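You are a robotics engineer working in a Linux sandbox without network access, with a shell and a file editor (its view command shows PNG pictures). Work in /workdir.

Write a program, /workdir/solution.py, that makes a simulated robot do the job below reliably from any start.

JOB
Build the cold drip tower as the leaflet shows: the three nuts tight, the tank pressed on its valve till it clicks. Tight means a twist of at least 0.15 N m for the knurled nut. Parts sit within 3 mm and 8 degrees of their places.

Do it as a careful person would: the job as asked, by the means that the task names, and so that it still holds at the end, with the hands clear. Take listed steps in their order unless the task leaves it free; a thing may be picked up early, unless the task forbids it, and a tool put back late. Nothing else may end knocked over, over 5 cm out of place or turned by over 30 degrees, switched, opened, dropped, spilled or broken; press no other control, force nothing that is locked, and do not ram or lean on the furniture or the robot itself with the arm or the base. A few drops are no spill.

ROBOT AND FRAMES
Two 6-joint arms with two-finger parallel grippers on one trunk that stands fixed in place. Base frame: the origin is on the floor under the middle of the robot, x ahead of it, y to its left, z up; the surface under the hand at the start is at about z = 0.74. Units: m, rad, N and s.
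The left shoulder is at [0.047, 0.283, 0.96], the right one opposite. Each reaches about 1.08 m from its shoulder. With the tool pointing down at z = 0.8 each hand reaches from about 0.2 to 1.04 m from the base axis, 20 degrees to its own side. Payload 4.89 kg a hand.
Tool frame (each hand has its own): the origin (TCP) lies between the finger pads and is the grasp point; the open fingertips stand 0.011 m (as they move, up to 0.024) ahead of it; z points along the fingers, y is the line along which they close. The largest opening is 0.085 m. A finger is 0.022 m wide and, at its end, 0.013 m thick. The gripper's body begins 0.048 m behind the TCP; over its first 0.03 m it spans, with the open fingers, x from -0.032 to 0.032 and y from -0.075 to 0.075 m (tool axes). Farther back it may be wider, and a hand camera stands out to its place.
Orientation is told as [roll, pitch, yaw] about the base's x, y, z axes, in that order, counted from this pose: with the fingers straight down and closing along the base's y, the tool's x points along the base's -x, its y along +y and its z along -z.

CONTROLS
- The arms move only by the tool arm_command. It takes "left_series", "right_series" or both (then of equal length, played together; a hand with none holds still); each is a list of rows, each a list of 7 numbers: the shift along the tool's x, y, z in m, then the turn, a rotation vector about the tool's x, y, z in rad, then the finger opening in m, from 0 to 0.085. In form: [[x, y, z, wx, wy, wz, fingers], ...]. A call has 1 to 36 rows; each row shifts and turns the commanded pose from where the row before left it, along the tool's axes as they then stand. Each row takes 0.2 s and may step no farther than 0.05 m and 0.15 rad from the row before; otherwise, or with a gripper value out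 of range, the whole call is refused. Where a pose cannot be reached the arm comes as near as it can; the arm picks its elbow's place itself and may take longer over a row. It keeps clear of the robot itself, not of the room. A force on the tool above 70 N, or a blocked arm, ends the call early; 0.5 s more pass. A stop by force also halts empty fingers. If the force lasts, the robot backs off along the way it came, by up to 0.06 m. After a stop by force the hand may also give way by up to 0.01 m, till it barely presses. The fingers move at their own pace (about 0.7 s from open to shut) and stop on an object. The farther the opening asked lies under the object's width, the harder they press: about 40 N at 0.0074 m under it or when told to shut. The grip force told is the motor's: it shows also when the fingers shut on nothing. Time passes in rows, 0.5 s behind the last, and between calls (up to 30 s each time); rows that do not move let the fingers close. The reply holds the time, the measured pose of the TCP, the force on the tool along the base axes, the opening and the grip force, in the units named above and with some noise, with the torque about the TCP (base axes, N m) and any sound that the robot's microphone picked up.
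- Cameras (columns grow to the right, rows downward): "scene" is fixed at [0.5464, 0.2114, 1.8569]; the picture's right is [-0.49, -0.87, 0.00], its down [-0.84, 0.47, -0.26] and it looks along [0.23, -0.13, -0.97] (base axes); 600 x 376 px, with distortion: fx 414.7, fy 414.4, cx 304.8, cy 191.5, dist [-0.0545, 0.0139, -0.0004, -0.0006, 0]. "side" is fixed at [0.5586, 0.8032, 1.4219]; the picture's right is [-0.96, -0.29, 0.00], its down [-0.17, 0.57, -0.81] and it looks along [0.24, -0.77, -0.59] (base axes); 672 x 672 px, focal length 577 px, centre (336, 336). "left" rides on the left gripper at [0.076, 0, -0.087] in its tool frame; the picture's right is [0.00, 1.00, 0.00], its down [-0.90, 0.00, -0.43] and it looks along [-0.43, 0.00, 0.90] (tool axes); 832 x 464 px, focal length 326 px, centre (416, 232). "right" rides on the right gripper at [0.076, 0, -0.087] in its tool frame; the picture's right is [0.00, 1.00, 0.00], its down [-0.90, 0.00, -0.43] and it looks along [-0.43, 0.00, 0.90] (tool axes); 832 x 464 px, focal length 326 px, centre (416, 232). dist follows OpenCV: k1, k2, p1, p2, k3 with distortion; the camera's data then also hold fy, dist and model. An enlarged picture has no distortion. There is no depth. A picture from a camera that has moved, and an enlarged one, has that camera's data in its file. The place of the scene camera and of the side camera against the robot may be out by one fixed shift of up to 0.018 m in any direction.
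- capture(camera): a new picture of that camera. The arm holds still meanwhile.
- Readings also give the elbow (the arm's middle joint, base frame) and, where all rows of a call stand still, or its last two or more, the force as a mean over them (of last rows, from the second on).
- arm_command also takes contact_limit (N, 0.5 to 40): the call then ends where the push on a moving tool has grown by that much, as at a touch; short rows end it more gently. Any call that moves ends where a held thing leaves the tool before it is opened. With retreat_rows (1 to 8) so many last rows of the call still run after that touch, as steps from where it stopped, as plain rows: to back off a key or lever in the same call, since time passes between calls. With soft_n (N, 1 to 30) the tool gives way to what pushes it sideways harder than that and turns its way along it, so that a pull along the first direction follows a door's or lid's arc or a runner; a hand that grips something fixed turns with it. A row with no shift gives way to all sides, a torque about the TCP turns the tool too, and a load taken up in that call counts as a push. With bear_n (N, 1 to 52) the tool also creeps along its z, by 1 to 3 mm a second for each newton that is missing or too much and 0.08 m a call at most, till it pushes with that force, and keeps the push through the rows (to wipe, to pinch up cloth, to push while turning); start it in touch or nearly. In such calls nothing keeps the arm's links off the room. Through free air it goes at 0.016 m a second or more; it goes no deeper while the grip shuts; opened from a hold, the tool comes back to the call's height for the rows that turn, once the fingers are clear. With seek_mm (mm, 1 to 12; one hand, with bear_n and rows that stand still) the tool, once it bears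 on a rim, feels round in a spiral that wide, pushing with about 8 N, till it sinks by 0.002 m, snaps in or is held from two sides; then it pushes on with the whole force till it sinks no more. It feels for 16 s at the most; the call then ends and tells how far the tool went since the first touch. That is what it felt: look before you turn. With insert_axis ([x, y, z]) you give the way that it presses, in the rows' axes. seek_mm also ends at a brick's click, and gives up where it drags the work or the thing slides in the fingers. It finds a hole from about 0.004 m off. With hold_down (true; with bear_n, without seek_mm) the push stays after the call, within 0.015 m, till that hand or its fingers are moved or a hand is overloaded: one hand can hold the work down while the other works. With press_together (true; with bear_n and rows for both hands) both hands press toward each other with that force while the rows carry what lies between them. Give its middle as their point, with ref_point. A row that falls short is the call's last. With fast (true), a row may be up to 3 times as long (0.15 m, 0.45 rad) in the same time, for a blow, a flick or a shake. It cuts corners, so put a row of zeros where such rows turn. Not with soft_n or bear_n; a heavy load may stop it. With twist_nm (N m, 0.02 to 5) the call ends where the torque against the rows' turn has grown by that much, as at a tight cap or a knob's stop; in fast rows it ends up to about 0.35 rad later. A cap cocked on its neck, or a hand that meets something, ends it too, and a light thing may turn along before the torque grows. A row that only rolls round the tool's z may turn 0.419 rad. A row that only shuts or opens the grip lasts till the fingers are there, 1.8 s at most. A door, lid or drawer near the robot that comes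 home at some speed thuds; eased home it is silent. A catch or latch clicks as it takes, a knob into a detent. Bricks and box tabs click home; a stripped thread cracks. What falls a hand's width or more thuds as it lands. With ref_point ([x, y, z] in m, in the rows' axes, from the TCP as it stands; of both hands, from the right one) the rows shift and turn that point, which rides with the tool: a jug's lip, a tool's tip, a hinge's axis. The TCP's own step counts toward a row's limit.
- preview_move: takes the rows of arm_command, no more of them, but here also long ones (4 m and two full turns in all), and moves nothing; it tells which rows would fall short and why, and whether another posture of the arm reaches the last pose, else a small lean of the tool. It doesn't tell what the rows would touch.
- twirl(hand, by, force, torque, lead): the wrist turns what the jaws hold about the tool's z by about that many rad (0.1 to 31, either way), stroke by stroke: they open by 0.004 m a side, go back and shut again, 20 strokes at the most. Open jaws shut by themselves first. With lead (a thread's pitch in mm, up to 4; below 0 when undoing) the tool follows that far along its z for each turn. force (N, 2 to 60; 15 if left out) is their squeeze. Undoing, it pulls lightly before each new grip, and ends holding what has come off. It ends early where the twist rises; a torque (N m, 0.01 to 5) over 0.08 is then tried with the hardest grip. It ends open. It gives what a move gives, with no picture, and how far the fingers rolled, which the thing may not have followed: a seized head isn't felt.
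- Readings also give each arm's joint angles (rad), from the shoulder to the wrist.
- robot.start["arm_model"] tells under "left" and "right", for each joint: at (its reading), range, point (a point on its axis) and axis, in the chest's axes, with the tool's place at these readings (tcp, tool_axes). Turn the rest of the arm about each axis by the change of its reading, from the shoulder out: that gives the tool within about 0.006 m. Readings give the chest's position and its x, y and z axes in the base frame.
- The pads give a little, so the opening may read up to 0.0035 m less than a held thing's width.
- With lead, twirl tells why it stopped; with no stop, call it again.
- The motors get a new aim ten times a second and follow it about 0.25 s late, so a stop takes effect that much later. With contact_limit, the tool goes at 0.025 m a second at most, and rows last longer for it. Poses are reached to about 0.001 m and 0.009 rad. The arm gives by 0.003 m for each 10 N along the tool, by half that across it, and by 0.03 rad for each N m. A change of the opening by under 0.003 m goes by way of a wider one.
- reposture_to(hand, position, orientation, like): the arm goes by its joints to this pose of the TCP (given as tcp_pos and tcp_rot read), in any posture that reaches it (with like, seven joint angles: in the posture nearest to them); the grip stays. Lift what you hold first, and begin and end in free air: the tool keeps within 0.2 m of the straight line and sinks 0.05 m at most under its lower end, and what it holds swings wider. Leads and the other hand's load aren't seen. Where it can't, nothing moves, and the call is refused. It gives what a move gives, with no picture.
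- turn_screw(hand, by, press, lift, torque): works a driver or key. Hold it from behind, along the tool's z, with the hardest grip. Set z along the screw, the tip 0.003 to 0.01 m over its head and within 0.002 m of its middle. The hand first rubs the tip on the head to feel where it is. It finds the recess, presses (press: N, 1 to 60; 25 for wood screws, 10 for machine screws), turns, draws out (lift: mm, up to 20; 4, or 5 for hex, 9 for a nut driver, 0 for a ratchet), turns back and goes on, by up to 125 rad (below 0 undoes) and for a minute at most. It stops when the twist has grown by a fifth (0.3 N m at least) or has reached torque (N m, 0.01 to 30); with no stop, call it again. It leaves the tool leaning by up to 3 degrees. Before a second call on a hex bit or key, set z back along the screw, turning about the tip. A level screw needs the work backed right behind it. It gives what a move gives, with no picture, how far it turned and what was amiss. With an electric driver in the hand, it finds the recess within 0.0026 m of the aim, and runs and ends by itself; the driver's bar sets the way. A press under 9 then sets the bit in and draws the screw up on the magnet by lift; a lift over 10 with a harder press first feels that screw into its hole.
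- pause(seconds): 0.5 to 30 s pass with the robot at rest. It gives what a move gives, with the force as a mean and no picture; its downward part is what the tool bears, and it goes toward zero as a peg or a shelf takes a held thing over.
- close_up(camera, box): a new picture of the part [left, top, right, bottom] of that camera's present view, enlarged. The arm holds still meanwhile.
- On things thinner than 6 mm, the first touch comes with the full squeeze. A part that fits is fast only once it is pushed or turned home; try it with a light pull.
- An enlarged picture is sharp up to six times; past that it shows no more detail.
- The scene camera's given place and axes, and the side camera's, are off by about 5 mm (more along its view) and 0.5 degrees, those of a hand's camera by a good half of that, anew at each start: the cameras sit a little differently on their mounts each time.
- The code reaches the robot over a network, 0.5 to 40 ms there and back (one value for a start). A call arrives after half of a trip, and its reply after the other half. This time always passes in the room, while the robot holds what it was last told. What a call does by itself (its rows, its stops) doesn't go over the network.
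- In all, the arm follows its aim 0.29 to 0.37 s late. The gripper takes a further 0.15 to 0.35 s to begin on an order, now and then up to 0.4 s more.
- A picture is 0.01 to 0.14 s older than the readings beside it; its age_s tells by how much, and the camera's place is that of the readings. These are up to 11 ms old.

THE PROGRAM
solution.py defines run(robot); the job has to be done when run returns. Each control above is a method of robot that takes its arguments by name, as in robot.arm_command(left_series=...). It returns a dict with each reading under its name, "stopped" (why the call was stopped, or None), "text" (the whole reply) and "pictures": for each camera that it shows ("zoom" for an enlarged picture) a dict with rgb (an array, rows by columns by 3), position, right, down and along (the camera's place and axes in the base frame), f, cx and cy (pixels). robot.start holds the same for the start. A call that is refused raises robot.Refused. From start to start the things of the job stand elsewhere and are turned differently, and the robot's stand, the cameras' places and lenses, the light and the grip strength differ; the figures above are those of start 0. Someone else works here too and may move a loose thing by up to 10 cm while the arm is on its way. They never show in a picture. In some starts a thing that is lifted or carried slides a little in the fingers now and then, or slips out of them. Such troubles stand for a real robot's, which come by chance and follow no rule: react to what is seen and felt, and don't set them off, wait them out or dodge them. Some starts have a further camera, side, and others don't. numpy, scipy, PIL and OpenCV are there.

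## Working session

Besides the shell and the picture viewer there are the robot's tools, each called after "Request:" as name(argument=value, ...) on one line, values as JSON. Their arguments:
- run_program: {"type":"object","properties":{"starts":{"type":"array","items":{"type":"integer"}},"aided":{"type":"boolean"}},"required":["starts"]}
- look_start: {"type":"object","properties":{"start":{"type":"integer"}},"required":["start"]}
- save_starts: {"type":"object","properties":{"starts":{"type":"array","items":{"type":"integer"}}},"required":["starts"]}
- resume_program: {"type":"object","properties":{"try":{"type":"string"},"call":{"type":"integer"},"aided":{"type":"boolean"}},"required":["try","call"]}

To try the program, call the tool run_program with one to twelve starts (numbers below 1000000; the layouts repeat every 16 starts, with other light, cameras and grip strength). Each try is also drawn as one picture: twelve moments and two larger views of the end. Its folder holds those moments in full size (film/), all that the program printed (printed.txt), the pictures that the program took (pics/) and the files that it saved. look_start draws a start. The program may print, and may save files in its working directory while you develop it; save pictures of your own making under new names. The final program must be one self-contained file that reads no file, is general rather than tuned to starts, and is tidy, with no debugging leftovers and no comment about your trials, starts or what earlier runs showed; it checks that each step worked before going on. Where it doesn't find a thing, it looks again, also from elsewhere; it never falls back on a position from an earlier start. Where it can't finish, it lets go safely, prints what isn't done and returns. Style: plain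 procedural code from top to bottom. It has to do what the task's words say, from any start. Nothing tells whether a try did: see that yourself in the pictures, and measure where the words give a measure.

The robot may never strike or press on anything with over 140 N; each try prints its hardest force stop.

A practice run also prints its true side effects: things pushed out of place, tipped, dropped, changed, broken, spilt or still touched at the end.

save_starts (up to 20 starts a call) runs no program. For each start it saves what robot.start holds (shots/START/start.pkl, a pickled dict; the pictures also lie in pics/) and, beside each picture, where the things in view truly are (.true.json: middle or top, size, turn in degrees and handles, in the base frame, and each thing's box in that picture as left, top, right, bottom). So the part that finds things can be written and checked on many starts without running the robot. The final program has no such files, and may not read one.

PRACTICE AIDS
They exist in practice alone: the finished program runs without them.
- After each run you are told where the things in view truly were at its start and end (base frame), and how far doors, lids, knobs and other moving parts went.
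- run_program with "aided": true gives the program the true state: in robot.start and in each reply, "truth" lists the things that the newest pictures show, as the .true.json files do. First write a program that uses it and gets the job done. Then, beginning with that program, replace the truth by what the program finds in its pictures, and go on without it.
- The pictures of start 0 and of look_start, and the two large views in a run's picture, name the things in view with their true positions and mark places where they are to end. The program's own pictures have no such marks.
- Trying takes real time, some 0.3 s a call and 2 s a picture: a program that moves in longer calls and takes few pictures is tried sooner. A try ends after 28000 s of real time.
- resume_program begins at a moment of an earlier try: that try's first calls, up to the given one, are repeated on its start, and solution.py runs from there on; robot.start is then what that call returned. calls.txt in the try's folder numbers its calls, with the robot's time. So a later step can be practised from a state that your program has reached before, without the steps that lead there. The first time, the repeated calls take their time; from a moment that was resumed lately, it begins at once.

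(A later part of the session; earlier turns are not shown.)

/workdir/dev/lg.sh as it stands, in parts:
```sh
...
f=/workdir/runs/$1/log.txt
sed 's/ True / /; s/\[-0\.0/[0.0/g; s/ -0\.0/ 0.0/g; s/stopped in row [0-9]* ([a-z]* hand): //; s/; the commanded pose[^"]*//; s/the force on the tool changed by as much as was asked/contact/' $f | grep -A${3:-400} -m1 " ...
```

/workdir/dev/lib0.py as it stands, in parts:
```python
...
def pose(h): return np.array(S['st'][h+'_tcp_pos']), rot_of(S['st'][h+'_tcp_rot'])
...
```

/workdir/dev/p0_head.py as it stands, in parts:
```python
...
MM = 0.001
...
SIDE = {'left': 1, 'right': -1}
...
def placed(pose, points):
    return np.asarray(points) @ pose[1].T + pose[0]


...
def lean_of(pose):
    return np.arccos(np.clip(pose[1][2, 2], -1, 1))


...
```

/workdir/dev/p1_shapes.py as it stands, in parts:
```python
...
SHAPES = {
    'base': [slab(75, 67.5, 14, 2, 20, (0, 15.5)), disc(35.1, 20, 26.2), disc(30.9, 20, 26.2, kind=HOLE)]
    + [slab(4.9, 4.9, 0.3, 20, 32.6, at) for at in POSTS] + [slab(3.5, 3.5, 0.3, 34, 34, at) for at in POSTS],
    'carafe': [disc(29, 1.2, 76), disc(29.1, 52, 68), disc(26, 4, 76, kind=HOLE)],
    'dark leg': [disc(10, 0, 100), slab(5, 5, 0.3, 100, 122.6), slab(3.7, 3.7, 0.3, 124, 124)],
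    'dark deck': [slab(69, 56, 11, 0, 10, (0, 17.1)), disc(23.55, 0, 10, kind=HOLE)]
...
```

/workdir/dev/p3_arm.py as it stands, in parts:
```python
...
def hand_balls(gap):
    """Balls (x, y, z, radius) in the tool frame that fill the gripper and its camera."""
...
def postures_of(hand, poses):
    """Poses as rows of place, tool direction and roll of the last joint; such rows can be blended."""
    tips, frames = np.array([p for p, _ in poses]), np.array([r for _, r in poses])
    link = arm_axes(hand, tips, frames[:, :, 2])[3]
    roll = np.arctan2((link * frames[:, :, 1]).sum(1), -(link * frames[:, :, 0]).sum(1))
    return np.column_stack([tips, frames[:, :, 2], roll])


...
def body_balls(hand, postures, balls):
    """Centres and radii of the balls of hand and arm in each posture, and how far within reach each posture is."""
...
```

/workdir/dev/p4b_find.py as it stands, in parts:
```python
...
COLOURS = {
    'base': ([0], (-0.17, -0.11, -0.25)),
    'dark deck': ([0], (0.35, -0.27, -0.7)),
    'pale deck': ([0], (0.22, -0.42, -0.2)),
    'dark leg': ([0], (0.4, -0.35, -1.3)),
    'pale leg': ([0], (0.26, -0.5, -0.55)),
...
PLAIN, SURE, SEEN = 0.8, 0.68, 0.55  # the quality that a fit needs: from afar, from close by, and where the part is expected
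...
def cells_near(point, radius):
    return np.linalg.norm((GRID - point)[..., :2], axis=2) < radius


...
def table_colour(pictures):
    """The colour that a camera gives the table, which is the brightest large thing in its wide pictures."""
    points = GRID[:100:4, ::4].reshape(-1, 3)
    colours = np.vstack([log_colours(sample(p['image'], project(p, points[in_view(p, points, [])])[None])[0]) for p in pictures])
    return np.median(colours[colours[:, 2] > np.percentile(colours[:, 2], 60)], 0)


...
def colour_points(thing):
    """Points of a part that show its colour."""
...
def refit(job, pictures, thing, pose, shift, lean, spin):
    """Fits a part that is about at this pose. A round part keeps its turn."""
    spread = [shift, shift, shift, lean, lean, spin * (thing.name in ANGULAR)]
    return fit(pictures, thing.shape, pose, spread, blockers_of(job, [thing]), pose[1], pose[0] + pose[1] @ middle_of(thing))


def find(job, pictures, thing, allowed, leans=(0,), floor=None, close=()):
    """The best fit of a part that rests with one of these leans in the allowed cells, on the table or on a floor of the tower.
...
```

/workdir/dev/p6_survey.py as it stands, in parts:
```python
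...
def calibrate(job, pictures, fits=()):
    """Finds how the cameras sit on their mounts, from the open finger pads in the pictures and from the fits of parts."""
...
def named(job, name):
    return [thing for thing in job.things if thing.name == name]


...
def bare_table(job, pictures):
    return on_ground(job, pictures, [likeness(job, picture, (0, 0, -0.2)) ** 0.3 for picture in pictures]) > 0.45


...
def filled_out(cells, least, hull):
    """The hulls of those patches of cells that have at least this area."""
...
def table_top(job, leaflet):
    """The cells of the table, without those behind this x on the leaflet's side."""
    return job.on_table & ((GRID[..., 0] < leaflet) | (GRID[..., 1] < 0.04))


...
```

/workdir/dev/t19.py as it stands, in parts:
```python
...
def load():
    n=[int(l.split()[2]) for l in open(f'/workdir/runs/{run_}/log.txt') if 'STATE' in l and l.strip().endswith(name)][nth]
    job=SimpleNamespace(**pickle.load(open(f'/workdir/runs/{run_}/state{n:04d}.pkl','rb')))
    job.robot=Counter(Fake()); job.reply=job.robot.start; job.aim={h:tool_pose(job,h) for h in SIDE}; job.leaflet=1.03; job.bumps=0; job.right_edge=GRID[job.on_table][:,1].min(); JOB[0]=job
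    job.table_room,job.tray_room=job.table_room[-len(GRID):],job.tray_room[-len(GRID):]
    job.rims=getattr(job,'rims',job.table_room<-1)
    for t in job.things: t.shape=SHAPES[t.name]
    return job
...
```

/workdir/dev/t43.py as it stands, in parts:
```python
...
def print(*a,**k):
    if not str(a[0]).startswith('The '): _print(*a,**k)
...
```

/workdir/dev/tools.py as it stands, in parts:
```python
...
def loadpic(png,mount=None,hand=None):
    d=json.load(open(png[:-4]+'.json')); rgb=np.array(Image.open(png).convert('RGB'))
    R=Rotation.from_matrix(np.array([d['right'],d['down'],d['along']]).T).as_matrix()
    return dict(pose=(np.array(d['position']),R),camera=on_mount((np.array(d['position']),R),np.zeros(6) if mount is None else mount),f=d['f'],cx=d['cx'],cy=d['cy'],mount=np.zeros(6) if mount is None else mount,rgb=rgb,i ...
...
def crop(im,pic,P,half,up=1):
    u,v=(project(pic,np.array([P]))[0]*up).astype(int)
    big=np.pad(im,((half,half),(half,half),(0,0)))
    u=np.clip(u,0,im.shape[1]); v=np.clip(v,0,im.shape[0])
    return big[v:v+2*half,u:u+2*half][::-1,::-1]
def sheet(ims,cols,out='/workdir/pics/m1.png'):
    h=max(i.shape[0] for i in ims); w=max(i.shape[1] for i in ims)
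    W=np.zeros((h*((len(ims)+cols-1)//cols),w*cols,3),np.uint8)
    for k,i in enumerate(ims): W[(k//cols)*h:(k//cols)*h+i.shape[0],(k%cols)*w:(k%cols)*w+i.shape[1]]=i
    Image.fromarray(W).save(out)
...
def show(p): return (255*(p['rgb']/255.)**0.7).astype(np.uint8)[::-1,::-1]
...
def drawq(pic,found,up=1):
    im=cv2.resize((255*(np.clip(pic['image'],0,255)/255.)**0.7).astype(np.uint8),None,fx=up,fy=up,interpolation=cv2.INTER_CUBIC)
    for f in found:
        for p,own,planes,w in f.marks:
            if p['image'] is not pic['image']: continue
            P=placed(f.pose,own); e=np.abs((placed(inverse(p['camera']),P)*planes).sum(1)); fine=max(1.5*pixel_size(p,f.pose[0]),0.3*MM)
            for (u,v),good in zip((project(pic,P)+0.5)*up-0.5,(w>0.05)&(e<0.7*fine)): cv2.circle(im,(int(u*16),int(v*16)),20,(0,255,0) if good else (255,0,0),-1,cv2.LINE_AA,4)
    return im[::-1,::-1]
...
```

```bash
cd /workdir/dev; python3 t40.py 029 030 031 032 033 034 035 036 037 038 2>&1 | tail -100 | cut -c1-260
```

```text
029 179 BAD base(847,20) +10s  t0 F25 -> !
029 181 OK  valve(643,-19) +3s thud t0 F25 -> !
029 188 BAD 
029 189 BAD carafe(929,-503) +5s  t0 F34 -> !; carafe(929,-503) +87s  t0 F34 -> !; carafe(929,-503) +90s  t0 F34 -> !; carafe(902,-525) +604s  t0 F34 -> !; carafe(902,-525) +688s  t0 F34 -> !; carafe(902,-525) +776s  t0 F34 -> !; carafe(902,-525) +920s  t0 F34
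030 193 BAD 
030 195 BAD 
030 196 BAD dark deck(760,-173) +4s thud t0 F29 -> !
030 197 BAD base(821,38) +11s  t0 F17 -> !
030 199 BAD 
030 200 BAD 
030 201 BAD 
030 202 BAD 
030 204 BAD 
030 205 BAD 
030 206 BAD 
030 207 BAD 
031 197 BAD None(866,-184) LIFT  t0 F -> hover
031 204 BAD None(866,-184) LIFT  t0 F -> hover; None(866,-184) LIFT  t0 F -> hover; None(866,-184) LIFT  t0 F -> hover
031 205 BAD 
032 221 OK  nut(805,140) +3s  t0 F32 -> !; nut(724,236) +16s thud t30 F26 -> meas41
032 222 BAD nut(746,154) LIFT  t4 F -> hover; nut(635,38) +3s thud t15 F26 -> !
033 209 BAD 
034 224 BAD nut(702,61) +3s  t0 F28 -> !
034 226 OK  carafe(785,-354) LIFT  t0 F -> hover
034 229 OK  base(820,40) LIFT  t0 F -> hover; dark deck(855,326) LIFT  t0 F -> hover
034 230 BAD 
035 232 BAD 
035 233 BAD 
035 234 BAD base(978,-17) +15s  t40 F44 -> meas8
035 235 BAD nut(793,57) +120s  t0 F31 -> !; nut(765,102) +10s thud t55 F30 -> !
035 236 BAD 
035 237 BAD nut(904,30) +2s  t35 F37 -> !; nut(724,488) +4s thud t30 F42 -> !; nut(723,237) +4s thud t4 F43 -> !
035 238 BAD 
035 239 BAD nut(720,20) +2s  t0 F34 -> !; carafe(1001,-506) +4s  t15 F38 -> !
036 241 BAD 
036 242 OK  sieve(814,-498) +5s  t15 F20 -> !
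036 244 OK  base(776,37) +2s  t0 F33 -> !
036 246 OK  pale deck(694,343) +4s thud t45 F24 -> !
036 249 OK  base(795,15) +4s  t0 F32 -> meas4
036 250 OK  base(977,-16) +2s  t40 F18 -> !; base(977,-16) +2s  t40 F18 -> !; base(977,-16) +2s  t40 F18 -> !; base(977,-16) +11s  t25 F20 -> !; pale deck(652,-472) LIFT  t45 F -> hover; nut(942,130) +3s thud t13 F19 -> !
036 251 OK  pale deck(708,429) +3s  t45 F28 -> !
037 252 BAD base(795,15) LIFT  t0 F -> hover; carafe(1116,-379) +4s thud t38 F40 -> !; sieve(898,-517) +2s thud t0 F40 -> !
037 253 BAD base(693,15) +3s  t0 F18 -> !; base(693,15) +7s thud t0 F21 -> !
037 254 BAD nut(634,38) LIFT thud t13 F -> END
037 256 OK  pale deck(708,330) LIFT  t45 F -> hover; nut(828,210) +2s  t15 F32 -> !
037 257 OK  cup(669,-298) LIFT  t0 F -> hover
037 258 OK  base(847,24) LIFT  t0 F -> hover; base(847,24) LIFT  t0 F -> hover; base(847,24) LIFT  t0 F -> hover; base(847,24) LIFT  t0 F -> hover; base(847,24) +1s  t0 F19 -> !; base(847,24) +5s  t0 F16 -> !
037 259 OK  carafe(774,-284) +3s  t0 F37 -> !; plate(738,208) +18s  t15 F36 -> meas28; nut(724,-196) +3s thud t29 F37 -> !
037 261 OK  pale deck(705,328) +4s thud t45 F17 -> !
037 262 BAD tank(970,59) +3s  t46 F36 -> !
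037 263 OK  nut(667,180) +4s thud t1 F27 -> !
038 265 OK  sieve(862,-108) +5s thud t15 F35 -> !
038 268 BAD 
038 269 BAD base(694,16) +3s  t0 F17 -> !; base(694,16) +21s  t0 F18 -> meas6; pale deck(708,330) LIFT  t45 F -> hover
038 271 BAD 
038 273 BAD 
038 274 BAD base(847,24) +15s  t0 F18 -> meas6
038 275 BAD base(847,21) +7s  t0 F25 -> !
90 {'nut': (16, 244), 'base': (23, 119), 'carafe': (15, 137), 'dark leg': (0, 236), 'dark deck': (2, 82), 'cup': (1, 85), 'sieve': (3, 91), 'plate': (1, 95), 'pale leg': (0, 217), 'pale deck': (6, 77), 'valve': (1, 56), 'tank': (1, 54), 'lid': (0, 53), None: (
```

```bash
cd /workdir/dev; cat > t50.py <<'E'
from tools import *
job=SimpleNamespace(**pickle.load(open('/workdir/runs/038_start275/state0216.pkl','rb')))
job.reply={h+'_finger_gap':job.gap[h] for h in SIDE}
print(job.aim)
po=postures_of('left',[job.aim['left']]); print(po)
print(body_balls('left',po,hand_balls(0.05))[2])
for t in job.things:
    if t.built or t.hand: print(t.name,t.pose[0].round(4))
E
python3 t50.py; grep -h "travel failed" /workdir/runs/03[0-8]*/log.txt | wc -l;  grep -B1 -h "travel failed" /workdir/runs/03[0-8]*/log.txt | grep -v "^--" | paste - - | grep -v "left the tool\|DROP\|thud" | cut -c1-260
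```

```text
{'left': (array([0.7647, 0.1131, 0.9086]), array([[-0.99999   , -0.00198398,  0.00400795],
       [-0.00199998,  0.99999003, -0.00399198],
       [-0.00399999, -0.00399996, -0.999984  ]])), 'right': (array([ 0.52, -0.36,  1.05]), array([[-1.00000000e+00,  2.41956039e-17,  1.86354369e-20],
       [ 3.13042249e-17,  1.00000000e+00,  1.02560118e-21],
       [-8.46961742e-21,  5.75066240e-21, -1.00000000e+00]]))}
[[ 0.7647      0.1131      0.9086      0.00400795 -0.00399198 -0.999984
  -0.23655779]]
[0.13042571]
base [0.7721 0.0685 0.7394]
dark deck [0.7647 0.0681 0.8926]
dark leg [0.8285 0.0689 0.7604]
dark leg [0.7524 0.0161 0.7598]
dark leg [0.7515 0.1207 0.7595]
carafe [0.7723 0.0693 0.7597]
125
 697   meas35 False p24 moved [0.0 0.0 0.0] seat moved [0.0 0.0 0.0] off [0.0 0.0 0.0] y0.0 l0.0 	 703     ! travel failed left [787.6 -3.2 1092.9] None
 324 == MOVE cup [1032.3 -420.7 741.6] y-0.0 l0.9 to [771.6 69.1 845.6] y-90.0 l0.0	 332     ! travel failed right [1026.6 -418.2 856.6] None
 585   meas30 False p31 moved [0.0 0.0 0.0] seat moved [0.0 0.0 0.0] off [0.0 0.0 0.0] y0.0 l0.0 	 603     ! travel failed left [860.0 120.0 1080.0] None
 604   meas29 False p29 moved [0.0 0.0 0.0] seat moved [0.0 0.0 0.0] off [0.0 0.0 0.0] y0.0 l0.0 	 607     ! travel failed right [520.0 -360.0 1050.0] None
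 501 == MOVE plate [723.8 -183.6 744.8] y-15.3 l0.1 to [735.2 175.8 904.6] y13.8 l0.0	 507     ! travel failed right [720.6 -184.5 825.9] None
 724 == MOVE pale leg [786.6 154.6 845.9] y81.8 l13.1 to [724.0 -112.0 745.0] y81.8 l0.0	 728     ! travel failed right [520.0 -360.0 1050.0] None
 507   meas30 False p12 moved [0.0 0.0 0.0] seat moved [0.0 0.0 0.0] off [0.0 0.0 0.0] y0.0 l0.0 	 516     ! travel failed right [520.0 -360.0 1050.0] None
 591 == MOVE pale leg [827.6 50.9 870.8] y87.4 l1.5 to [724.0 -364.0 745.0] y87.4 l0.0	 601     ! travel failed right [709.9 -364.1 838.8] None
 637   pick True left tilt 0 w20  gap 0.0201 43.1	 637     ! travel failed left [828.1 49.1 963.4] None
 665   pick True left tilt 0 w20  gap 0.0201 42.7	 665     ! travel failed left [828.1 49.1 963.0] None
 688   pick True left tilt 0 w20  gap 0.0201 41.5	 688     ! travel failed left [828.4 49.8 963.4] None
 942 == MOVE nut [655.2 117.5 739.4] y0.0 l0.7 to [776.0 179.4 972.1] y89.3 l0.0	 946     ! travel failed right [520.0 -360.0 1050.0] None
 218 == MOVE dark leg [928.8 -164.8 745.6] y89.9 l0.0 to [716.2 107.2 758.9] y-90.1 l0.0	 225     ! travel failed right [925.4 -164.8 917.7] None
 655 == MOVE pale deck [714.6 433.0 761.3] y-88.5 l1.2 to [736.1 55.1 955.1] y-90.1 l0.0	 659     ! travel failed right [520.0 -360.0 1050.0] None
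 934 == MOVE nut [667.0 180.1 738.6] y-0.1 l1.8 to [716.6 106.6 971.3] y88.6 l0.0	 938     ! travel failed right [520.0 -360.0 1050.0] None
1161     TW l [717.0 106.0 990.5] F [0.3, 0.3, -0.1] T [0.0, 0.02, -0.01] gap 0.0348 0.0 ['fingers rolled: 0.314', 'strokes: 2', 'stopped: the twist at the wrist rose to the torque asked for']	1167     ! travel failed right [578.7 27.0 1021.4] None
 461 == MOVE plate [723.9 -183.8 744.8] y-15.0 l0.2 to [736.2 176.8 904.7] y14.3 l0.0	 467     ! travel failed right [720.8 -184.7 826.0] None
 563 == MOVE pale leg [865.0 -164.8 745.9] y90.1 l0.0 to [716.0 229.2 870.1] y89.8 l0.0	 569     ! travel failed right [862.7 -167.2 898.9] None
 951     TW l [793.5 176.3 990.1] F [0.3, 0.3, -0.7] T [0.0, 0.04, 0.0] gap 0.0358 0.1 ['fingers rolled: 2.059', 'strokes: 3', 'stopped: the twist at the wrist rose to the torque asked for']	 958     ! travel failed right [672.8 68.5 1055.2] None
1248 == TIGHTEN tb176:-90 dl124:-91 pl124:-91	1251     ! travel failed right [520.0 -360.0 1050.0] None
 314   pick True right tilt 0 w10  gap 0.0103 39.3	 324     ! travel failed left [671.0 179.6 826.8] None
1259     TW r [705.7 23.4 990.1] F [0.1, -0.1, 0.1] T [-0.02, -0.03, 0.0] gap 0.0341 0.2 ['fingers rolled: 0.75', 'strokes: 2', 'stopped: the twist at the wrist rose to the torque asked for']	1266     ! travel failed left [587.0 129.3 1021.0] None
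1771   => True lid [724.2 -28.4 1049.2] y14.8 l1.3 seat [-0.3 -1.3 -0.9]	1774     ! travel failed left [520.0 360.0 1050.0] None
 205   pick True right tilt 15 w10  gap 0.0099 32.6	 216     ! travel failed left [635.4 191.8 826.7] None
 423 == MOVE sieve [620.3 -337.1 741.5] y0.0 l0.1 to [772.2 80.5 848.5] y15.0 l0.0	 427     ! travel failed left [617.9 -334.6 853.6] None
 670 == MOVE nut [628.2 322.6 739.6] y-0.0 l1.1 to [716.6 49.2 971.4] y90.5 l0.0	 673     ! travel failed left [520.0 360.0 1050.0] None
1021     ! travel failed left [673.8 173.9 812.4] None	1279   pick True left tilt 0 w24  gap 0.0232 23.1
1285     ! travel failed right [578.7 53.2 1114.4] None	 811 == MOVE cup [682.2 -81.6 738.3] y-0.0 l0.8 to [784.0 90.2 845.8] y-89.5 l0.0
 815     ! travel failed right [520.0 -360.0 1050.0] None	1369   pick True left tilt 0 w14  gap 0.0134 36.5
1376     ! travel failed right [576.9 66.0 972.8] None	 486 == MOVE pale leg [865.3 -164.7 745.6] y90.0 l0.0 to [715.4 108.3 869.5] y90.2 l0.0
 492     ! travel failed right [865.3 -164.7 896.6] None	1172     TW l [717.3 106.6 996.1] F [0.0, 0.4, 0.6] T [0.01, 0.03, 0.01] gap 0.0344 0.2 ['fingers rolled: 0.244', 'strokes: 2', 'stopped: the twist at the wrist rose to the torque asked for']
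 202     ! travel failed right [734.0 174.2 849.6] None	 490   pick True left tilt 0 w48  gap 0.046 34.1
1350     ! travel failed left [717.7 121.9 1017.8] None	 171 == MOVE dark leg [928.4 -186.1 745.5] y90.0 l0.0 to [790.8 -15.9 759.7] y-90.0 l0.0
 977     ! travel failed left [710.9 38.2 1019.7] None	1044     ! travel failed left [520.0 360.0 1050.0] None
 221     ! travel failed right [724.0 -28.6 848.1] None	 380 == MOVE sieve [797.7 -90.0 746.6] y-0.0 l0.6 to [735.6 56.7 849.5] y29.9 l0.0
1286     ! travel failed left [713.7 105.0 1016.8] None	1343 == MOVE nut [758.3 98.5 771.7] y-146.3 l90.8 to [724.0 -172.0 762.0] y180.0 l90.0
1343     ! travel failed left [764.9 113.4 829.8] None	1436   pick True left tilt 55 w21  gap 0.0162 30.0
1676   pick False left tilt 40 w24  gap 0.0359 0.1	1755     ! travel failed right [611.6 -505.8 845.8] None
1182 == MOVE nut [615.8 206.1 739.4] y-0.0 l0.9 to [742.2 -10.0 972.3] y90.7 l0.0	1186     ! travel failed right [520.0 -360.0 1050.0] None
 985 == TIGHTEN	 988     ! travel failed right [520.0 -360.0 1050.0] None
1495 == MOVE lid [717.9 -444.8 738.8] y0.0 l1.6 to [783.9 89.5 1049.2] y59.8 l0.0	1502     ! travel failed right [711.6 -444.2 820.8] None
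1291     TW l [716.7 3.2 997.1] F [-0.1, 0.6, 0.6] T [0.04, 0.02, 0.03] gap 0.0348 0.3 ['fingers rolled: 4.224', 'strokes: 4', 'stopped: the twist at the wrist rose to the torque asked for']	1298     ! travel failed right [652.0 -141.3 1023.9] None
 433 == MOVE dark leg [928.6 -244.6 745.7] y89.9 l0.0 to [716.4 124.0 759.2] y-89.9 l0.0	 442     ! travel failed right [925.2 -244.6 917.9] None
 724 == MOVE nut [724.5 488.8 746.4] y74.8 l1.3 to [828.4 78.9 971.6] y179.8 l0.0	 729     ! travel failed right [520.0 -360.0 1050.0] None
 980     ! travel failed right [740.0 -160.0 1080.0] None	 991     ! travel failed right [520.0 -360.0 1050.0] None
1429     TW l [753.7 27.1 997.8] F [-0.3, 1.1, 0.3] T [0.02, 0.01, 0.02] gap 0.0337 0.1 ['fingers rolled: 4.102', 'strokes: 4', 'stopped: the twist at the wrist rose to the torque asked for']	1435     ! travel failed right [719.0 -128.4 1021.7] None
 966 == TIGHTEN	 969     ! travel failed right [520.0 -360.0 1050.0] None
 327 == MOVE cup [1046.9 -246.9 741.6] y0.0 l1.2 to [771.6 80.3 845.8] y-89.9 l0.0	 334     ! travel failed right [1040.2 -247.4 856.6] None
 251     ! travel failed right [713.7 3.4 915.3] None	 306 == MOVE dark deck [864.5 436.6 761.9] y-88.3 l0.1 to [736.6 55.8 859.9] y-90.3 l0.0
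 310     ! travel failed right [520.0 -360.0 1050.0] None	 940 == MOVE nut [671.1 232.7 739.5] y-0.0 l1.8 to [717.7 105.7 971.3] y89.8 l0.0
 871 == TIGHTEN	 874     ! travel failed right [520.0 -360.0 1050.0] None
1332     TW l [765.5 142.0 997.1] F [-0.3, -0.6, 0.1] T [0.01, 0.0, -0.03] gap 0.0342 0.0 ['fingers rolled: 4.73', 'strokes: 4', 'stopped: the twist at the wrist rose to the torque asked for']	1343     ! travel failed right [699.4 -2.6 1021.7] None
 226   pick True right tilt 0 w58  gap 0.058 21.9	 233     ! travel failed right [732.9 -18.6 848.3] None
 383   pick True left tilt 0 w48  gap 0.0462 30.0	 388     ! travel failed left [771.2 113.6 914.0] None
```

```bash
cd /workdir/runs; for f in 03[4-8]*/log.txt; do grep -B3 "=> False" $f | grep -v STATE | sed "s|^|${f:0:3}_${f:9:3} |" | sed 's/stopped in row [0-9]* ([a-z]* hand): //; s/; the commanded pose[^"]*//' | cut -c1-190; done | head -120; grep -n "travel failed" 038_start275/log.txt
```

```text
034_225  497   => True plate [795.4 129.1 904.6] y-14.2 l0.0 seat [0.2 -0.2 -0.5]
034_225  497 == MOVE pale leg [865.2 -134.4 745.3] y90.0 l0.0 to [851.8 128.7 870.0] y90.0 l0.0
034_225  497   => False pale leg [865.2 -134.4 745.3] y90.0 l0.0 seat [13.4 -263.0 -124.6]
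034_228  498   => True plate [796.5 128.0 905.0] y76.5 l0.3 seat [0.2 1.0 -0.4]
034_228  498 == MOVE pale leg [865.8 -134.7 746.0] y90.0 l0.0 to [852.5 127.8 869.9] y90.2 l0.0
034_228  498   => False pale leg [865.8 -134.7 746.0] y90.0 l0.0 seat [13.3 -262.5 -124.0]
034_230 1036   meas39 True H61 d65 d66 c66 c65 moved [-0.1 0.8 0.0] seat moved [0.7 -0.2 -0.3] off [-1.4 2.4 10.5] y0.0 l1.7 TRUE[0.7 1.0 -2.0] y-150 l2
034_230 1044   lower [-0.8 1.7 10.8] from [-0.4 1.4 10.0] F [0.8, 0.4, 3.0] stop
034_230 1045   meas40 True H67 d62 d61 c65 c65 moved [-0.6 0.5 -0.0] seat moved [-2.0 -1.6 0.7] off [-0.0 3.5 10.4] y0.0 l2.3 TRUE[1.5 0.5 -2.6] y-150 l4
034_230 1045   => False plate [790.5 90.5 912.6] y31.0 l2.3 seat [-0.0 3.5 10.4]
034_230 --
034_230 1168   meas58 True H67 d68 d68 c61 c63 moved [0.5 -1.1 0.1] seat moved [-0.1 1.2 -0.2] off [0.0 -1.2 9.1] y0.0 l1.2 TRUE[0.9 0.7 -2.0] y-151 l3
034_230 1175   lower [-1.5 1.6 8.9] from [-0.9 1.5 8.9] F [1.3, -0.1, 0.6] stop
034_230 1176   meas59 True H67 d64 d66 c64 c65 moved [-0.2 0.5 -0.0] seat moved [0.9 -0.2 -0.2] off [-2.5 2.6 11.9] y0.0 l0.2 TRUE[0.6 1.1 -0.6] y-151 l1
034_230 1176   => False plate [790.4 90.9 914.6] y30.5 l0.2 seat [-2.5 2.6 11.9]
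034_230 --
034_230 1328   meas77 True H62 d64 d62 c61 c62 moved [0.4 -0.0 -0.3] seat moved [-0.4 -1.1 -0.1] off [-0.0 2.9 9.8] y0.0 l1.0 TRUE[-0.3 0.8 0.3] y-152 l0
034_230 1335   lower [-0.9 1.6 10.0] from [-0.9 1.8 10.1] F [-0.1, 0.2, -0.1] stop
034_230 1336   meas78 True H60 d62 d63 c56 c56 moved [-0.2 -0.1 -0.0] seat moved [0.9 0.5 -0.2] off [-2.4 0.9 12.0] y0.0 l0.4 TRUE[0.2 1.4 -0.7] y-152 l2
034_230 1336   => False plate [790.8 89.6 912.7] y28.8 l0.4 seat [-2.4 0.9 12.0]
034_230 --
034_230 1466   meas96 True H64 d66 d65 c62 c65 moved [0.5 -0.4 -0.5] seat moved [-0.2 0.6 -0.1] off [-0.2 0.3 9.2] y0.0 l0.5 TRUE[0.3 0.3 -1.5] y-150 l2
034_230 1472   lower [-1.0 1.4 9.4] from [-0.8 1.4 9.3] F [0.8, -0.8, 0.8] stop
034_230 1472   meas97 True H71 d66 d67 c59 c59 moved [-0.8 0.2 0.3] seat moved [0.2 -0.6 0.0] off [-1.9 2.3 11.2] y0.0 l0.3 TRUE[0.8 0.9 -1.5] y-150 l2
034_230 1472   => False plate [791.2 92.1 913.5] y30.3 l0.3 seat [-1.9 2.3 11.2]
035_232 1350     ! left ['heard: thud']
035_232 1350     ! travel failed left [717.7 121.9 1017.8] None
035_232 1580   look_again nut n76 n53 n67 n43 n83 n56 n43 n64 n76 n41 n62 n21 n73 n35 n63 n14 n70 n22 n26 n17 n68 n56 n61 n54 n74 n42 n65 n31 n84 n57 n57 n56 [1070.4 293.9 750.5] y21.6 l42.7
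035_232 1580   => False nut [1070.4 293.9 750.5] y21.6 l42.7 seat [353.2 171.9 -221.5]
035_233  396 == MOVE sieve [861.9 -109.3 741.3] y0.0 l0.4 to [735.2 -14.7 849.1] y15.3 l0.0
035_233  405   hover True s91 s97 d [0.4 0.7 0.0] l0.8 TRUE[-0.3 0.6 -1.3] y126 l0
035_233  417   pick True right tilt 1 w12  gap 0.012 40.7
035_233  417   => False sieve [862.6 -109.3 776.5] y0.0 l0.8 seat [127.4 -94.6 -72.7]
035_234  220     ! right ['heard: thud']
035_234  221     ! travel failed right [724.0 -28.6 848.1] None
035_234  267   look_again carafe c38 c92 c62 c76 c62 [773.6 -161.5 773.8] y137.5 l90.0
035_234  267   => False carafe [773.6 -161.5 773.8] y137.5 l90.0 seat [49.1 -133.1 14.0]
035_235  811   meas54 True H90 p95 p80 moved [-0.0 0.0 -0.1] seat moved [-0.4 -0.1 -0.6] off [-0.6 1.2 8.4] y0.0 l0.4 
035_235  816   lower [-1.3 2.3 7.0] from [-1.2 1.6 7.1] F [0.5, 0.4, 0.5] stop
035_235  817   meas55 True H89 p88 p85 moved [0.4 0.2 -0.1] seat moved [0.4 0.1 0.5] off [-1.6 2.2 10.7] y0.0 l0.5 
035_235  817   => False nut [793.4 56.8 980.9] y-14.4 l0.5 seat [-1.6 2.2 10.7]
035_235  817 == MOVE nut [793.4 56.8 980.9] y-14.4 l0.5 to [724.0 -160.0 745.0] y-14.4 l0.0
035_235  820   => False nut [793.4 56.8 980.9] y-14.4 l0.5 seat [69.4 216.8 235.9]
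035_235  820 == MOVE nut [793.4 56.8 980.9] y-14.4 l0.5 to [748.0 -220.0 745.0] y-14.4 l0.0
035_235  820   => False nut [793.4 56.8 980.9] y-14.4 l0.5 seat [45.4 276.8 235.9]
035_235  820 == MOVE nut [793.4 56.8 980.9] y-14.4 l0.5 to [676.0 -196.0 745.0] y-14.4 l0.0
035_235  820   => False nut [793.4 56.8 980.9] y-14.4 l0.5 seat [117.4 252.8 235.9]
035_235  820 == MOVE nut [793.4 56.8 980.9] y-14.4 l0.5 to [724.0 -460.0 740.0] y-14.4 l0.0
035_235  820   => False nut [793.4 56.8 980.9] y-14.4 l0.5 seat [69.4 516.8 240.9]
035_235  820 == MOVE nut [793.4 56.8 980.9] y-14.4 l0.5 to [784.0 -160.0 745.0] y-14.4 l0.0
035_235  820   => False nut [793.4 56.8 980.9] y-14.4 l0.5 seat [9.4 216.8 235.9]
035_235  820 == MOVE nut [793.4 56.8 980.9] y-14.4 l0.5 to [676.0 -124.0 745.0] y-14.4 l0.0
035_235  820   => False nut [793.4 56.8 980.9] y-14.4 l0.5 seat [117.4 180.8 235.9]
035_235 --
035_235 1014   meas73 True H97 p84 p100 moved [0.1 0.0 -0.5] seat moved [0.3 0.0 -0.0] off [-0.8 1.9 7.0] y0.0 l0.1 
035_235 1018   lower [-1.7 1.4 7.0] from [-0.9 1.8 7.5] F [0.6, -0.4, 0.4] stop
035_235 1019   meas74 True H98 p87 p88 moved [-0.6 0.0 0.5] seat moved [-0.4 0.0 -0.1] off [-1.6 0.5 10.8] y0.0 l0.1 
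035_235 1019   => False nut [793.9 55.2 980.3] y-14.6 l0.1 seat [-1.6 0.5 10.8]
035_235 1019 == MOVE nut [793.9 55.2 980.3] y-14.6 l0.1 to [724.0 -160.0 745.0] y-14.6 l0.0
035_235 1022   => False nut [793.9 55.2 980.3] y-14.6 l0.1 seat [69.9 215.2 235.3]
035_235 1022 == MOVE nut [793.9 55.2 980.3] y-14.6 l0.1 to [748.0 -220.0 745.0] y-14.6 l0.0
035_235 1022   => False nut [793.9 55.2 980.3] y-14.6 l0.1 seat [45.9 275.2 235.3]
035_235 1022 == MOVE nut [793.9 55.2 980.3] y-14.6 l0.1 to [676.0 -196.0 745.0] y-14.6 l0.0
035_235 1022   => False nut [793.9 55.2 980.3] y-14.6 l0.1 seat [117.9 251.2 235.3]
035_235 1022 == MOVE nut [793.9 55.2 980.3] y-14.6 l0.1 to [724.0 -460.0 740.0] y-14.6 l0.0
035_235 1022   => False nut [793.9 55.2 980.3] y-14.6 l0.1 seat [69.9 515.2 240.3]
035_235 1022 == MOVE nut [793.9 55.2 980.3] y-14.6 l0.1 to [784.0 -160.0 745.0] y-14.6 l0.0
035_235 1022   => False nut [793.9 55.2 980.3] y-14.6 l0.1 seat [9.9 215.2 235.3]
035_235 1022 == MOVE nut [793.9 55.2 980.3] y-14.6 l0.1 to [676.0 -124.0 745.0] y-14.6 l0.0
035_235 1022   => False nut [793.9 55.2 980.3] y-14.6 l0.1 seat [117.9 179.2 235.3]
035_235 --
035_235 1285     ! left ['heard: thud']
035_235 1286     ! travel failed left [713.7 105.0 1016.8] None
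035_235 1343   look_again nut n34 n75 n44 n15 n68 n86 n88 n89 n90 [758.3 98.5 771.7] y-146.3 l90.8
035_235 1343   => False nut [758.3 98.5 771.7] y-146.3 l90.8 seat [43.9 -6.4 -200.0]
035_235 1343 == MOVE nut [758.3 98.5 771.7] y-146.3 l90.8 to [724.0 -160.0 745.0] y-146.3 l0.0
035_235 1343   => False nut [758.3 98.5 771.7] y-146.3 l90.8 seat [34.3 258.5 26.7]
035_235 1343 == MOVE nut [758.3 98.5 771.7] y-146.3 l90.8 to [748.0 -220.0 745.0] y-146.3 l0.0
035_235 1343   => False nut [758.3 98.5 771.7] y-146.3 l90.8 seat [10.3 318.5 26.7]
035_235 1343 == MOVE nut [758.3 98.5 771.7] y-146.3 l90.8 to [664.0 248.0 740.0] y-146.3 l0.0
035_235 1343   => False nut [758.3 98.5 771.7] y-146.3 l90.8 seat [94.3 -149.5 31.7]
035_235 1343 == MOVE nut [758.3 98.5 771.7] y-146.3 l90.8 to [676.0 -196.0 745.0] y-146.3 l0.0
035_235 1343   => False nut [758.3 98.5 771.7] y-146.3 l90.8 seat [82.3 294.5 26.7]
035_235 1343 == MOVE nut [758.3 98.5 771.7] y-146.3 l90.8 to [724.0 -460.0 740.0] y-146.3 l0.0
035_235 1343   => False nut [758.3 98.5 771.7] y-146.3 l90.8 seat [34.3 558.5 31.7]
035_235 1343 == MOVE nut [758.3 98.5 771.7] y-146.3 l90.8 to [784.0 -160.0 745.0] y-146.3 l0.0
035_235 1343   => False nut [758.3 98.5 771.7] y-146.3 l90.8 seat [-25.7 258.5 26.7]
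035_235 1343 == MOVE nut [758.3 98.5 771.7] y-146.3 l90.8 to [808.0 344.0 745.0] y-146.3 l0.0
035_235 1343   => False nut [758.3 98.5 771.7] y-146.3 l90.8 seat [-49.7 -245.5 26.7]
035_235 1343 == MOVE nut [758.3 98.5 771.7] y-146.3 l90.8 to [676.0 -124.0 745.0] y-146.3 l0.0
035_235 1343   => False nut [758.3 98.5 771.7] y-146.3 l90.8 seat [82.3 222.5 26.7]
035_235 --
035_235 1421   hover True n74 n82 d [3.4 5.6 0.0] l83.6 
035_235 1436   pick True left tilt 55 w21  gap 0.0162 30.0
035_235 1436     ! travel failed left [712.5 -174.8 792.5] None
035_235 1436   => False nut [765.2 102.0 806.4] y12.2 l83.6 seat [41.2 274.0 44.4]
035_235 1436 == MOVE nut [765.2 102.0 806.4] y12.2 l83.6 to [760.0 -220.0 762.0] y180.0 l90.0
035_235 1436   => False nut [765.2 102.0 806.4] y12.2 l83.6 seat [5.2 322.0 44.4]
035_237  936     ! left ['heard: thud']
035_237  937     ! travel failed left [667.2 36.5 1018.3] None
035_237  976   look_again nut n95 n69 n70 n65 [726.1 84.8 756.1] y180.0 l179.0
035_237  976   => False nut [726.1 84.8 756.1] y180.0 l179.0 seat [58.7 48.4 -216.2]
035_237  976 == MOVE nut [726.1 84.8 756.1] y180.0 l179.0 to [724.0 200.0 745.0] y180.0 l0.0
035_237  976   => False nut [726.1 84.8 756.1] y180.0 l179.0 seat [2.1 -115.2 11.1]
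035_237  976 == MOVE nut [726.1 84.8 756.1] y180.0 l179.0 to [676.0 236.0 745.0] y180.0 l0.0
035_237  976   => False nut [726.1 84.8 756.1] y180.0 l179.0 seat [50.1 -151.2 11.1]
035_237  976 == MOVE nut [726.1 84.8 756.1] y180.0 l179.0 to [772.0 236.0 745.0] y180.0 l0.0
035_237  976   => False nut [726.1 84.8 756.1] y180.0 l179.0 seat [-45.9 -151.2 11.1]
035_237  976 == MOVE nut [726.1 84.8 756.1] y180.0 l179.0 to [724.0 488.0 745.0] y180.0 l0.0
035_237  976   => False nut [726.1 84.8 756.1] y180.0 l179.0 seat [2.1 -403.2 11.1]
035_237  976 == MOVE nut [726.1 84.8 756.1] y180.0 l179.0 to [748.0 -220.0 745.0] y180.0 l0.0
035_237  976   => False nut [726.1 84.8 756.1] y180.0 l179.0 seat [-21.9 304.8 11.1]
035_237  976 == MOVE nut [726.1 84.8 756.1] y180.0 l179.0 to [820.0 200.0 745.0] y180.0 l0.0
035_237  976   => False nut [726.1 84.8 756.1] y180.0 l179.0 seat [-93.9 -115.2 11.1]
035_237  976 == MOVE nut [726.1 84.8 756.1] y180.0 l179.0 to [688.0 -412.0 740.0] y180.0 l0.0
035_237  976   => False nut [726.1 84.8 756.1] y180.0 l179.0 seat [38.1 496.8 16.1]
035_237  976 == MOVE nut [726.1 84.8 756.1] y180.0 l179.0 to [664.0 488.0 745.0] y180.0 l0.0
035_237  976   => False nut [726.1 84.8 756.1] y180.0 l179.0 seat [62.1 -403.2 11.1]
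035_237 --
035_237 1276     ! left ['heard: thud']
16: 111     ! travel failed left [771.7 67.7 790.1] stopped in row 25 (left hand): the held thing left the tool; the commanded pose is now the measured one
64: 388     ! travel failed left [771.2 113.6 914.0] None
```

```bash
cd /workdir/dev; cat > t51.py <<'E'
from tools import *
run='038_start273'
allf=[f for f in sorted(glob.glob(f'/workdir/runs/{run}/pics/*.png'),key=lambda f:int(os.path.basename(f).split('_')[0])) if not os.path.basename(f).startswith('000')]
print([os.path.basename(f)[:-4] for f in allf])
P=(1.026,-0.245,0.78); ims=[]
for f in [f for f in allf if 'right' in f][:4]:
    p=loadpic(f); im=cv2.resize((255*(p['rgb']/255.)**0.7).astype(np.uint8),None,fx=2,fy=2,interpolation=cv2.INTER_CUBIC)
    ims.append(crop(im,p,P,200,2))
for f in [f for f in allf if 'zoom' in f][:8]:
    p=loadpic(f); ims.append(cv2.resize(show(p),(400,223)))
sheet(ims,4)
E
python3 t51.py
```

```text
['003_left', '006_left', '008_left', '011_left', '015_right', '017_right', '020_right', '022_right', '026_left', '029_left', '031_left', '034_left', '038_right', '040_right', '043_right', '045_right', '048_zoom', '051_zoom', '055_left', '057_left', '060_left', '062_left', '065_right', '068_right', '070_right', '072_right', '076_left', '078_left', '081_left', '083_left', '086_right', '089_right', '091_right', '093_right']
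```

View /workdir/pics/m1.png

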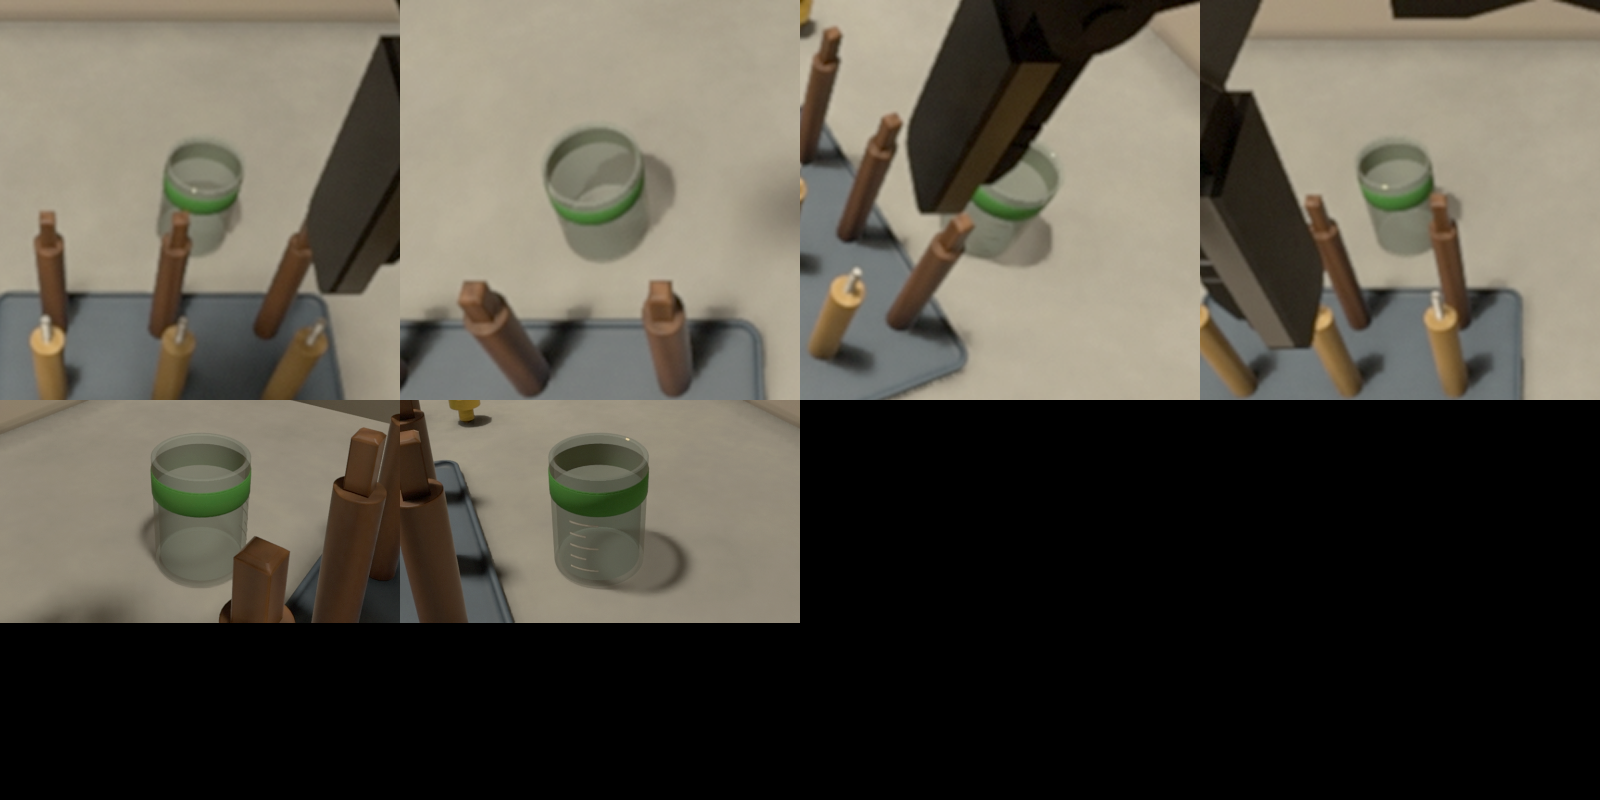

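```bash
cd /workdir/dev; cat > t52.py <<'E'
from tools import *
import time
run='038_start273'
allf=[f for f in sorted(glob.glob(f'/workdir/runs/{run}/pics/*.png'),key=lambda f:int(os.path.basename(f).split('_')[0])) if not os.path.basename(f).startswith('000')]
def ld(f,mount=None,hand=None):
    p=loadpic(f,mount,hand); p['tool']=p['hands'][0][1]; return p
names=[name for name in COLOURS for _ in range(3 if name in ('dark leg','pale leg','nut') else 1)]
job=SimpleNamespace(mount={h:np.zeros(6) for h in SIDE},things=[SimpleNamespace(name=n,shape=SHAPES[n],pose=None,hand=None,built=False) for n in names])
pictures=[ld(f) for f in allf[:8]]
calibrate(job,pictures); print(job.mount)
job.white={hand:table_colour([p for p in pictures if p['hand']==hand]) for hand in SIDE}
job.on_table=filled_out(bare_table(job,pictures),0.05,cv2.convexHull)
for _ in range(2):
    fits=[]
    for thing in job.things:
        fits.append(find(job,pictures,thing,table_top(job,1.015))); thing.pose=fits[-1].pose if fits[-1].quality>SURE else None
    print(' '.join('%s%.0f'%(t.name[0],f.quality*100) for t,f in zip(job.things,fits)))
    calibrate(job,pictures,[f for f in fits if f.quality>SURE]); print(job.mount)
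t=named(job,'carafe')[0]; print(t.pose)
pics=[ld(f,job.mount['left' if 'left' in f else 'right']) for f in allf[8:16]]
close=[ld(f,job.mount['right'],'right') for f in allf[16:18]]
t.pose=None
g=find(job,pics,t,table_top(job,1.11)); print(g.quality,g.pose[0])
near=cells_near(placed(g.pose,colour_points(t).mean(0)),0.025)
f=find(job,pics,t,near,(0,90,180),None,close); print(f.quality,f.pose[0],lean_of(f.pose))
fs=[refit(job,[p],t,f.pose,0.7*MM,0.015,0.01) for p in close]; print([x.quality for x in fs])
pickle.dump((job,pics,close,g.pose),open('/tmp/c273.pkl','wb'))
sheet([drawq(p,[x],1) for p,x in zip(close,fs)],2)
E
python3 t52.py
```

```text
{'left': array([-0.00306484,  0.00041466, -0.00092484, -0.00047392, -0.00028423,
        0.00292905]), 'right': array([ 0.00014583, -0.00223682, -0.00502915, -0.00181208,  0.0001992 ,
       -0.0030673 ])}
b86 d90 p95 d90 d90 d88 p94 p96 p93 c82 c77 t85 l94 v78 n89 n91 n72 p91 s98
{'left': array([-3.10002534e-03,  2.22524245e-04, -7.07948868e-04, -2.62017229e-03,
       -4.49129877e-05,  3.09441570e-03]), 'right': array([ 0.00017435, -0.00226316, -0.00483704, -0.00229866,  0.000259  ,
       -0.00290385])}
b88 d90 p97 d93 d92 d91 p95 p96 p96 c84 c77 t87 l95 v81 n88 n90 n76 p91 s98
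{'left': array([-3.10866352e-03,  1.46880750e-04, -7.07705438e-04, -3.35195400e-03,
        4.60717886e-05,  3.15452536e-03]), 'right': array([ 0.00017413, -0.00227814, -0.00479602, -0.00249657,  0.0003304 ,
       -0.00283185])}
(array([ 1.02736558, -0.24484195,  0.74080956]), array([[ 9.99930154e-01, -2.51243785e-05, -1.18189052e-02],
       [-2.86214306e-05,  9.99989661e-01, -4.54725283e-03],
       [ 1.18188973e-02,  4.54727350e-03,  9.99919815e-01]]))
0.7736808645899556 [ 1.02737308 -0.24481629  0.74081835]
0.6548042704626335 [ 1.02679067 -0.24492119  0.73941708] 0.0013550257413115514
[np.float64(0.6423357664233577), np.float64(0.6527777777777778)]
```

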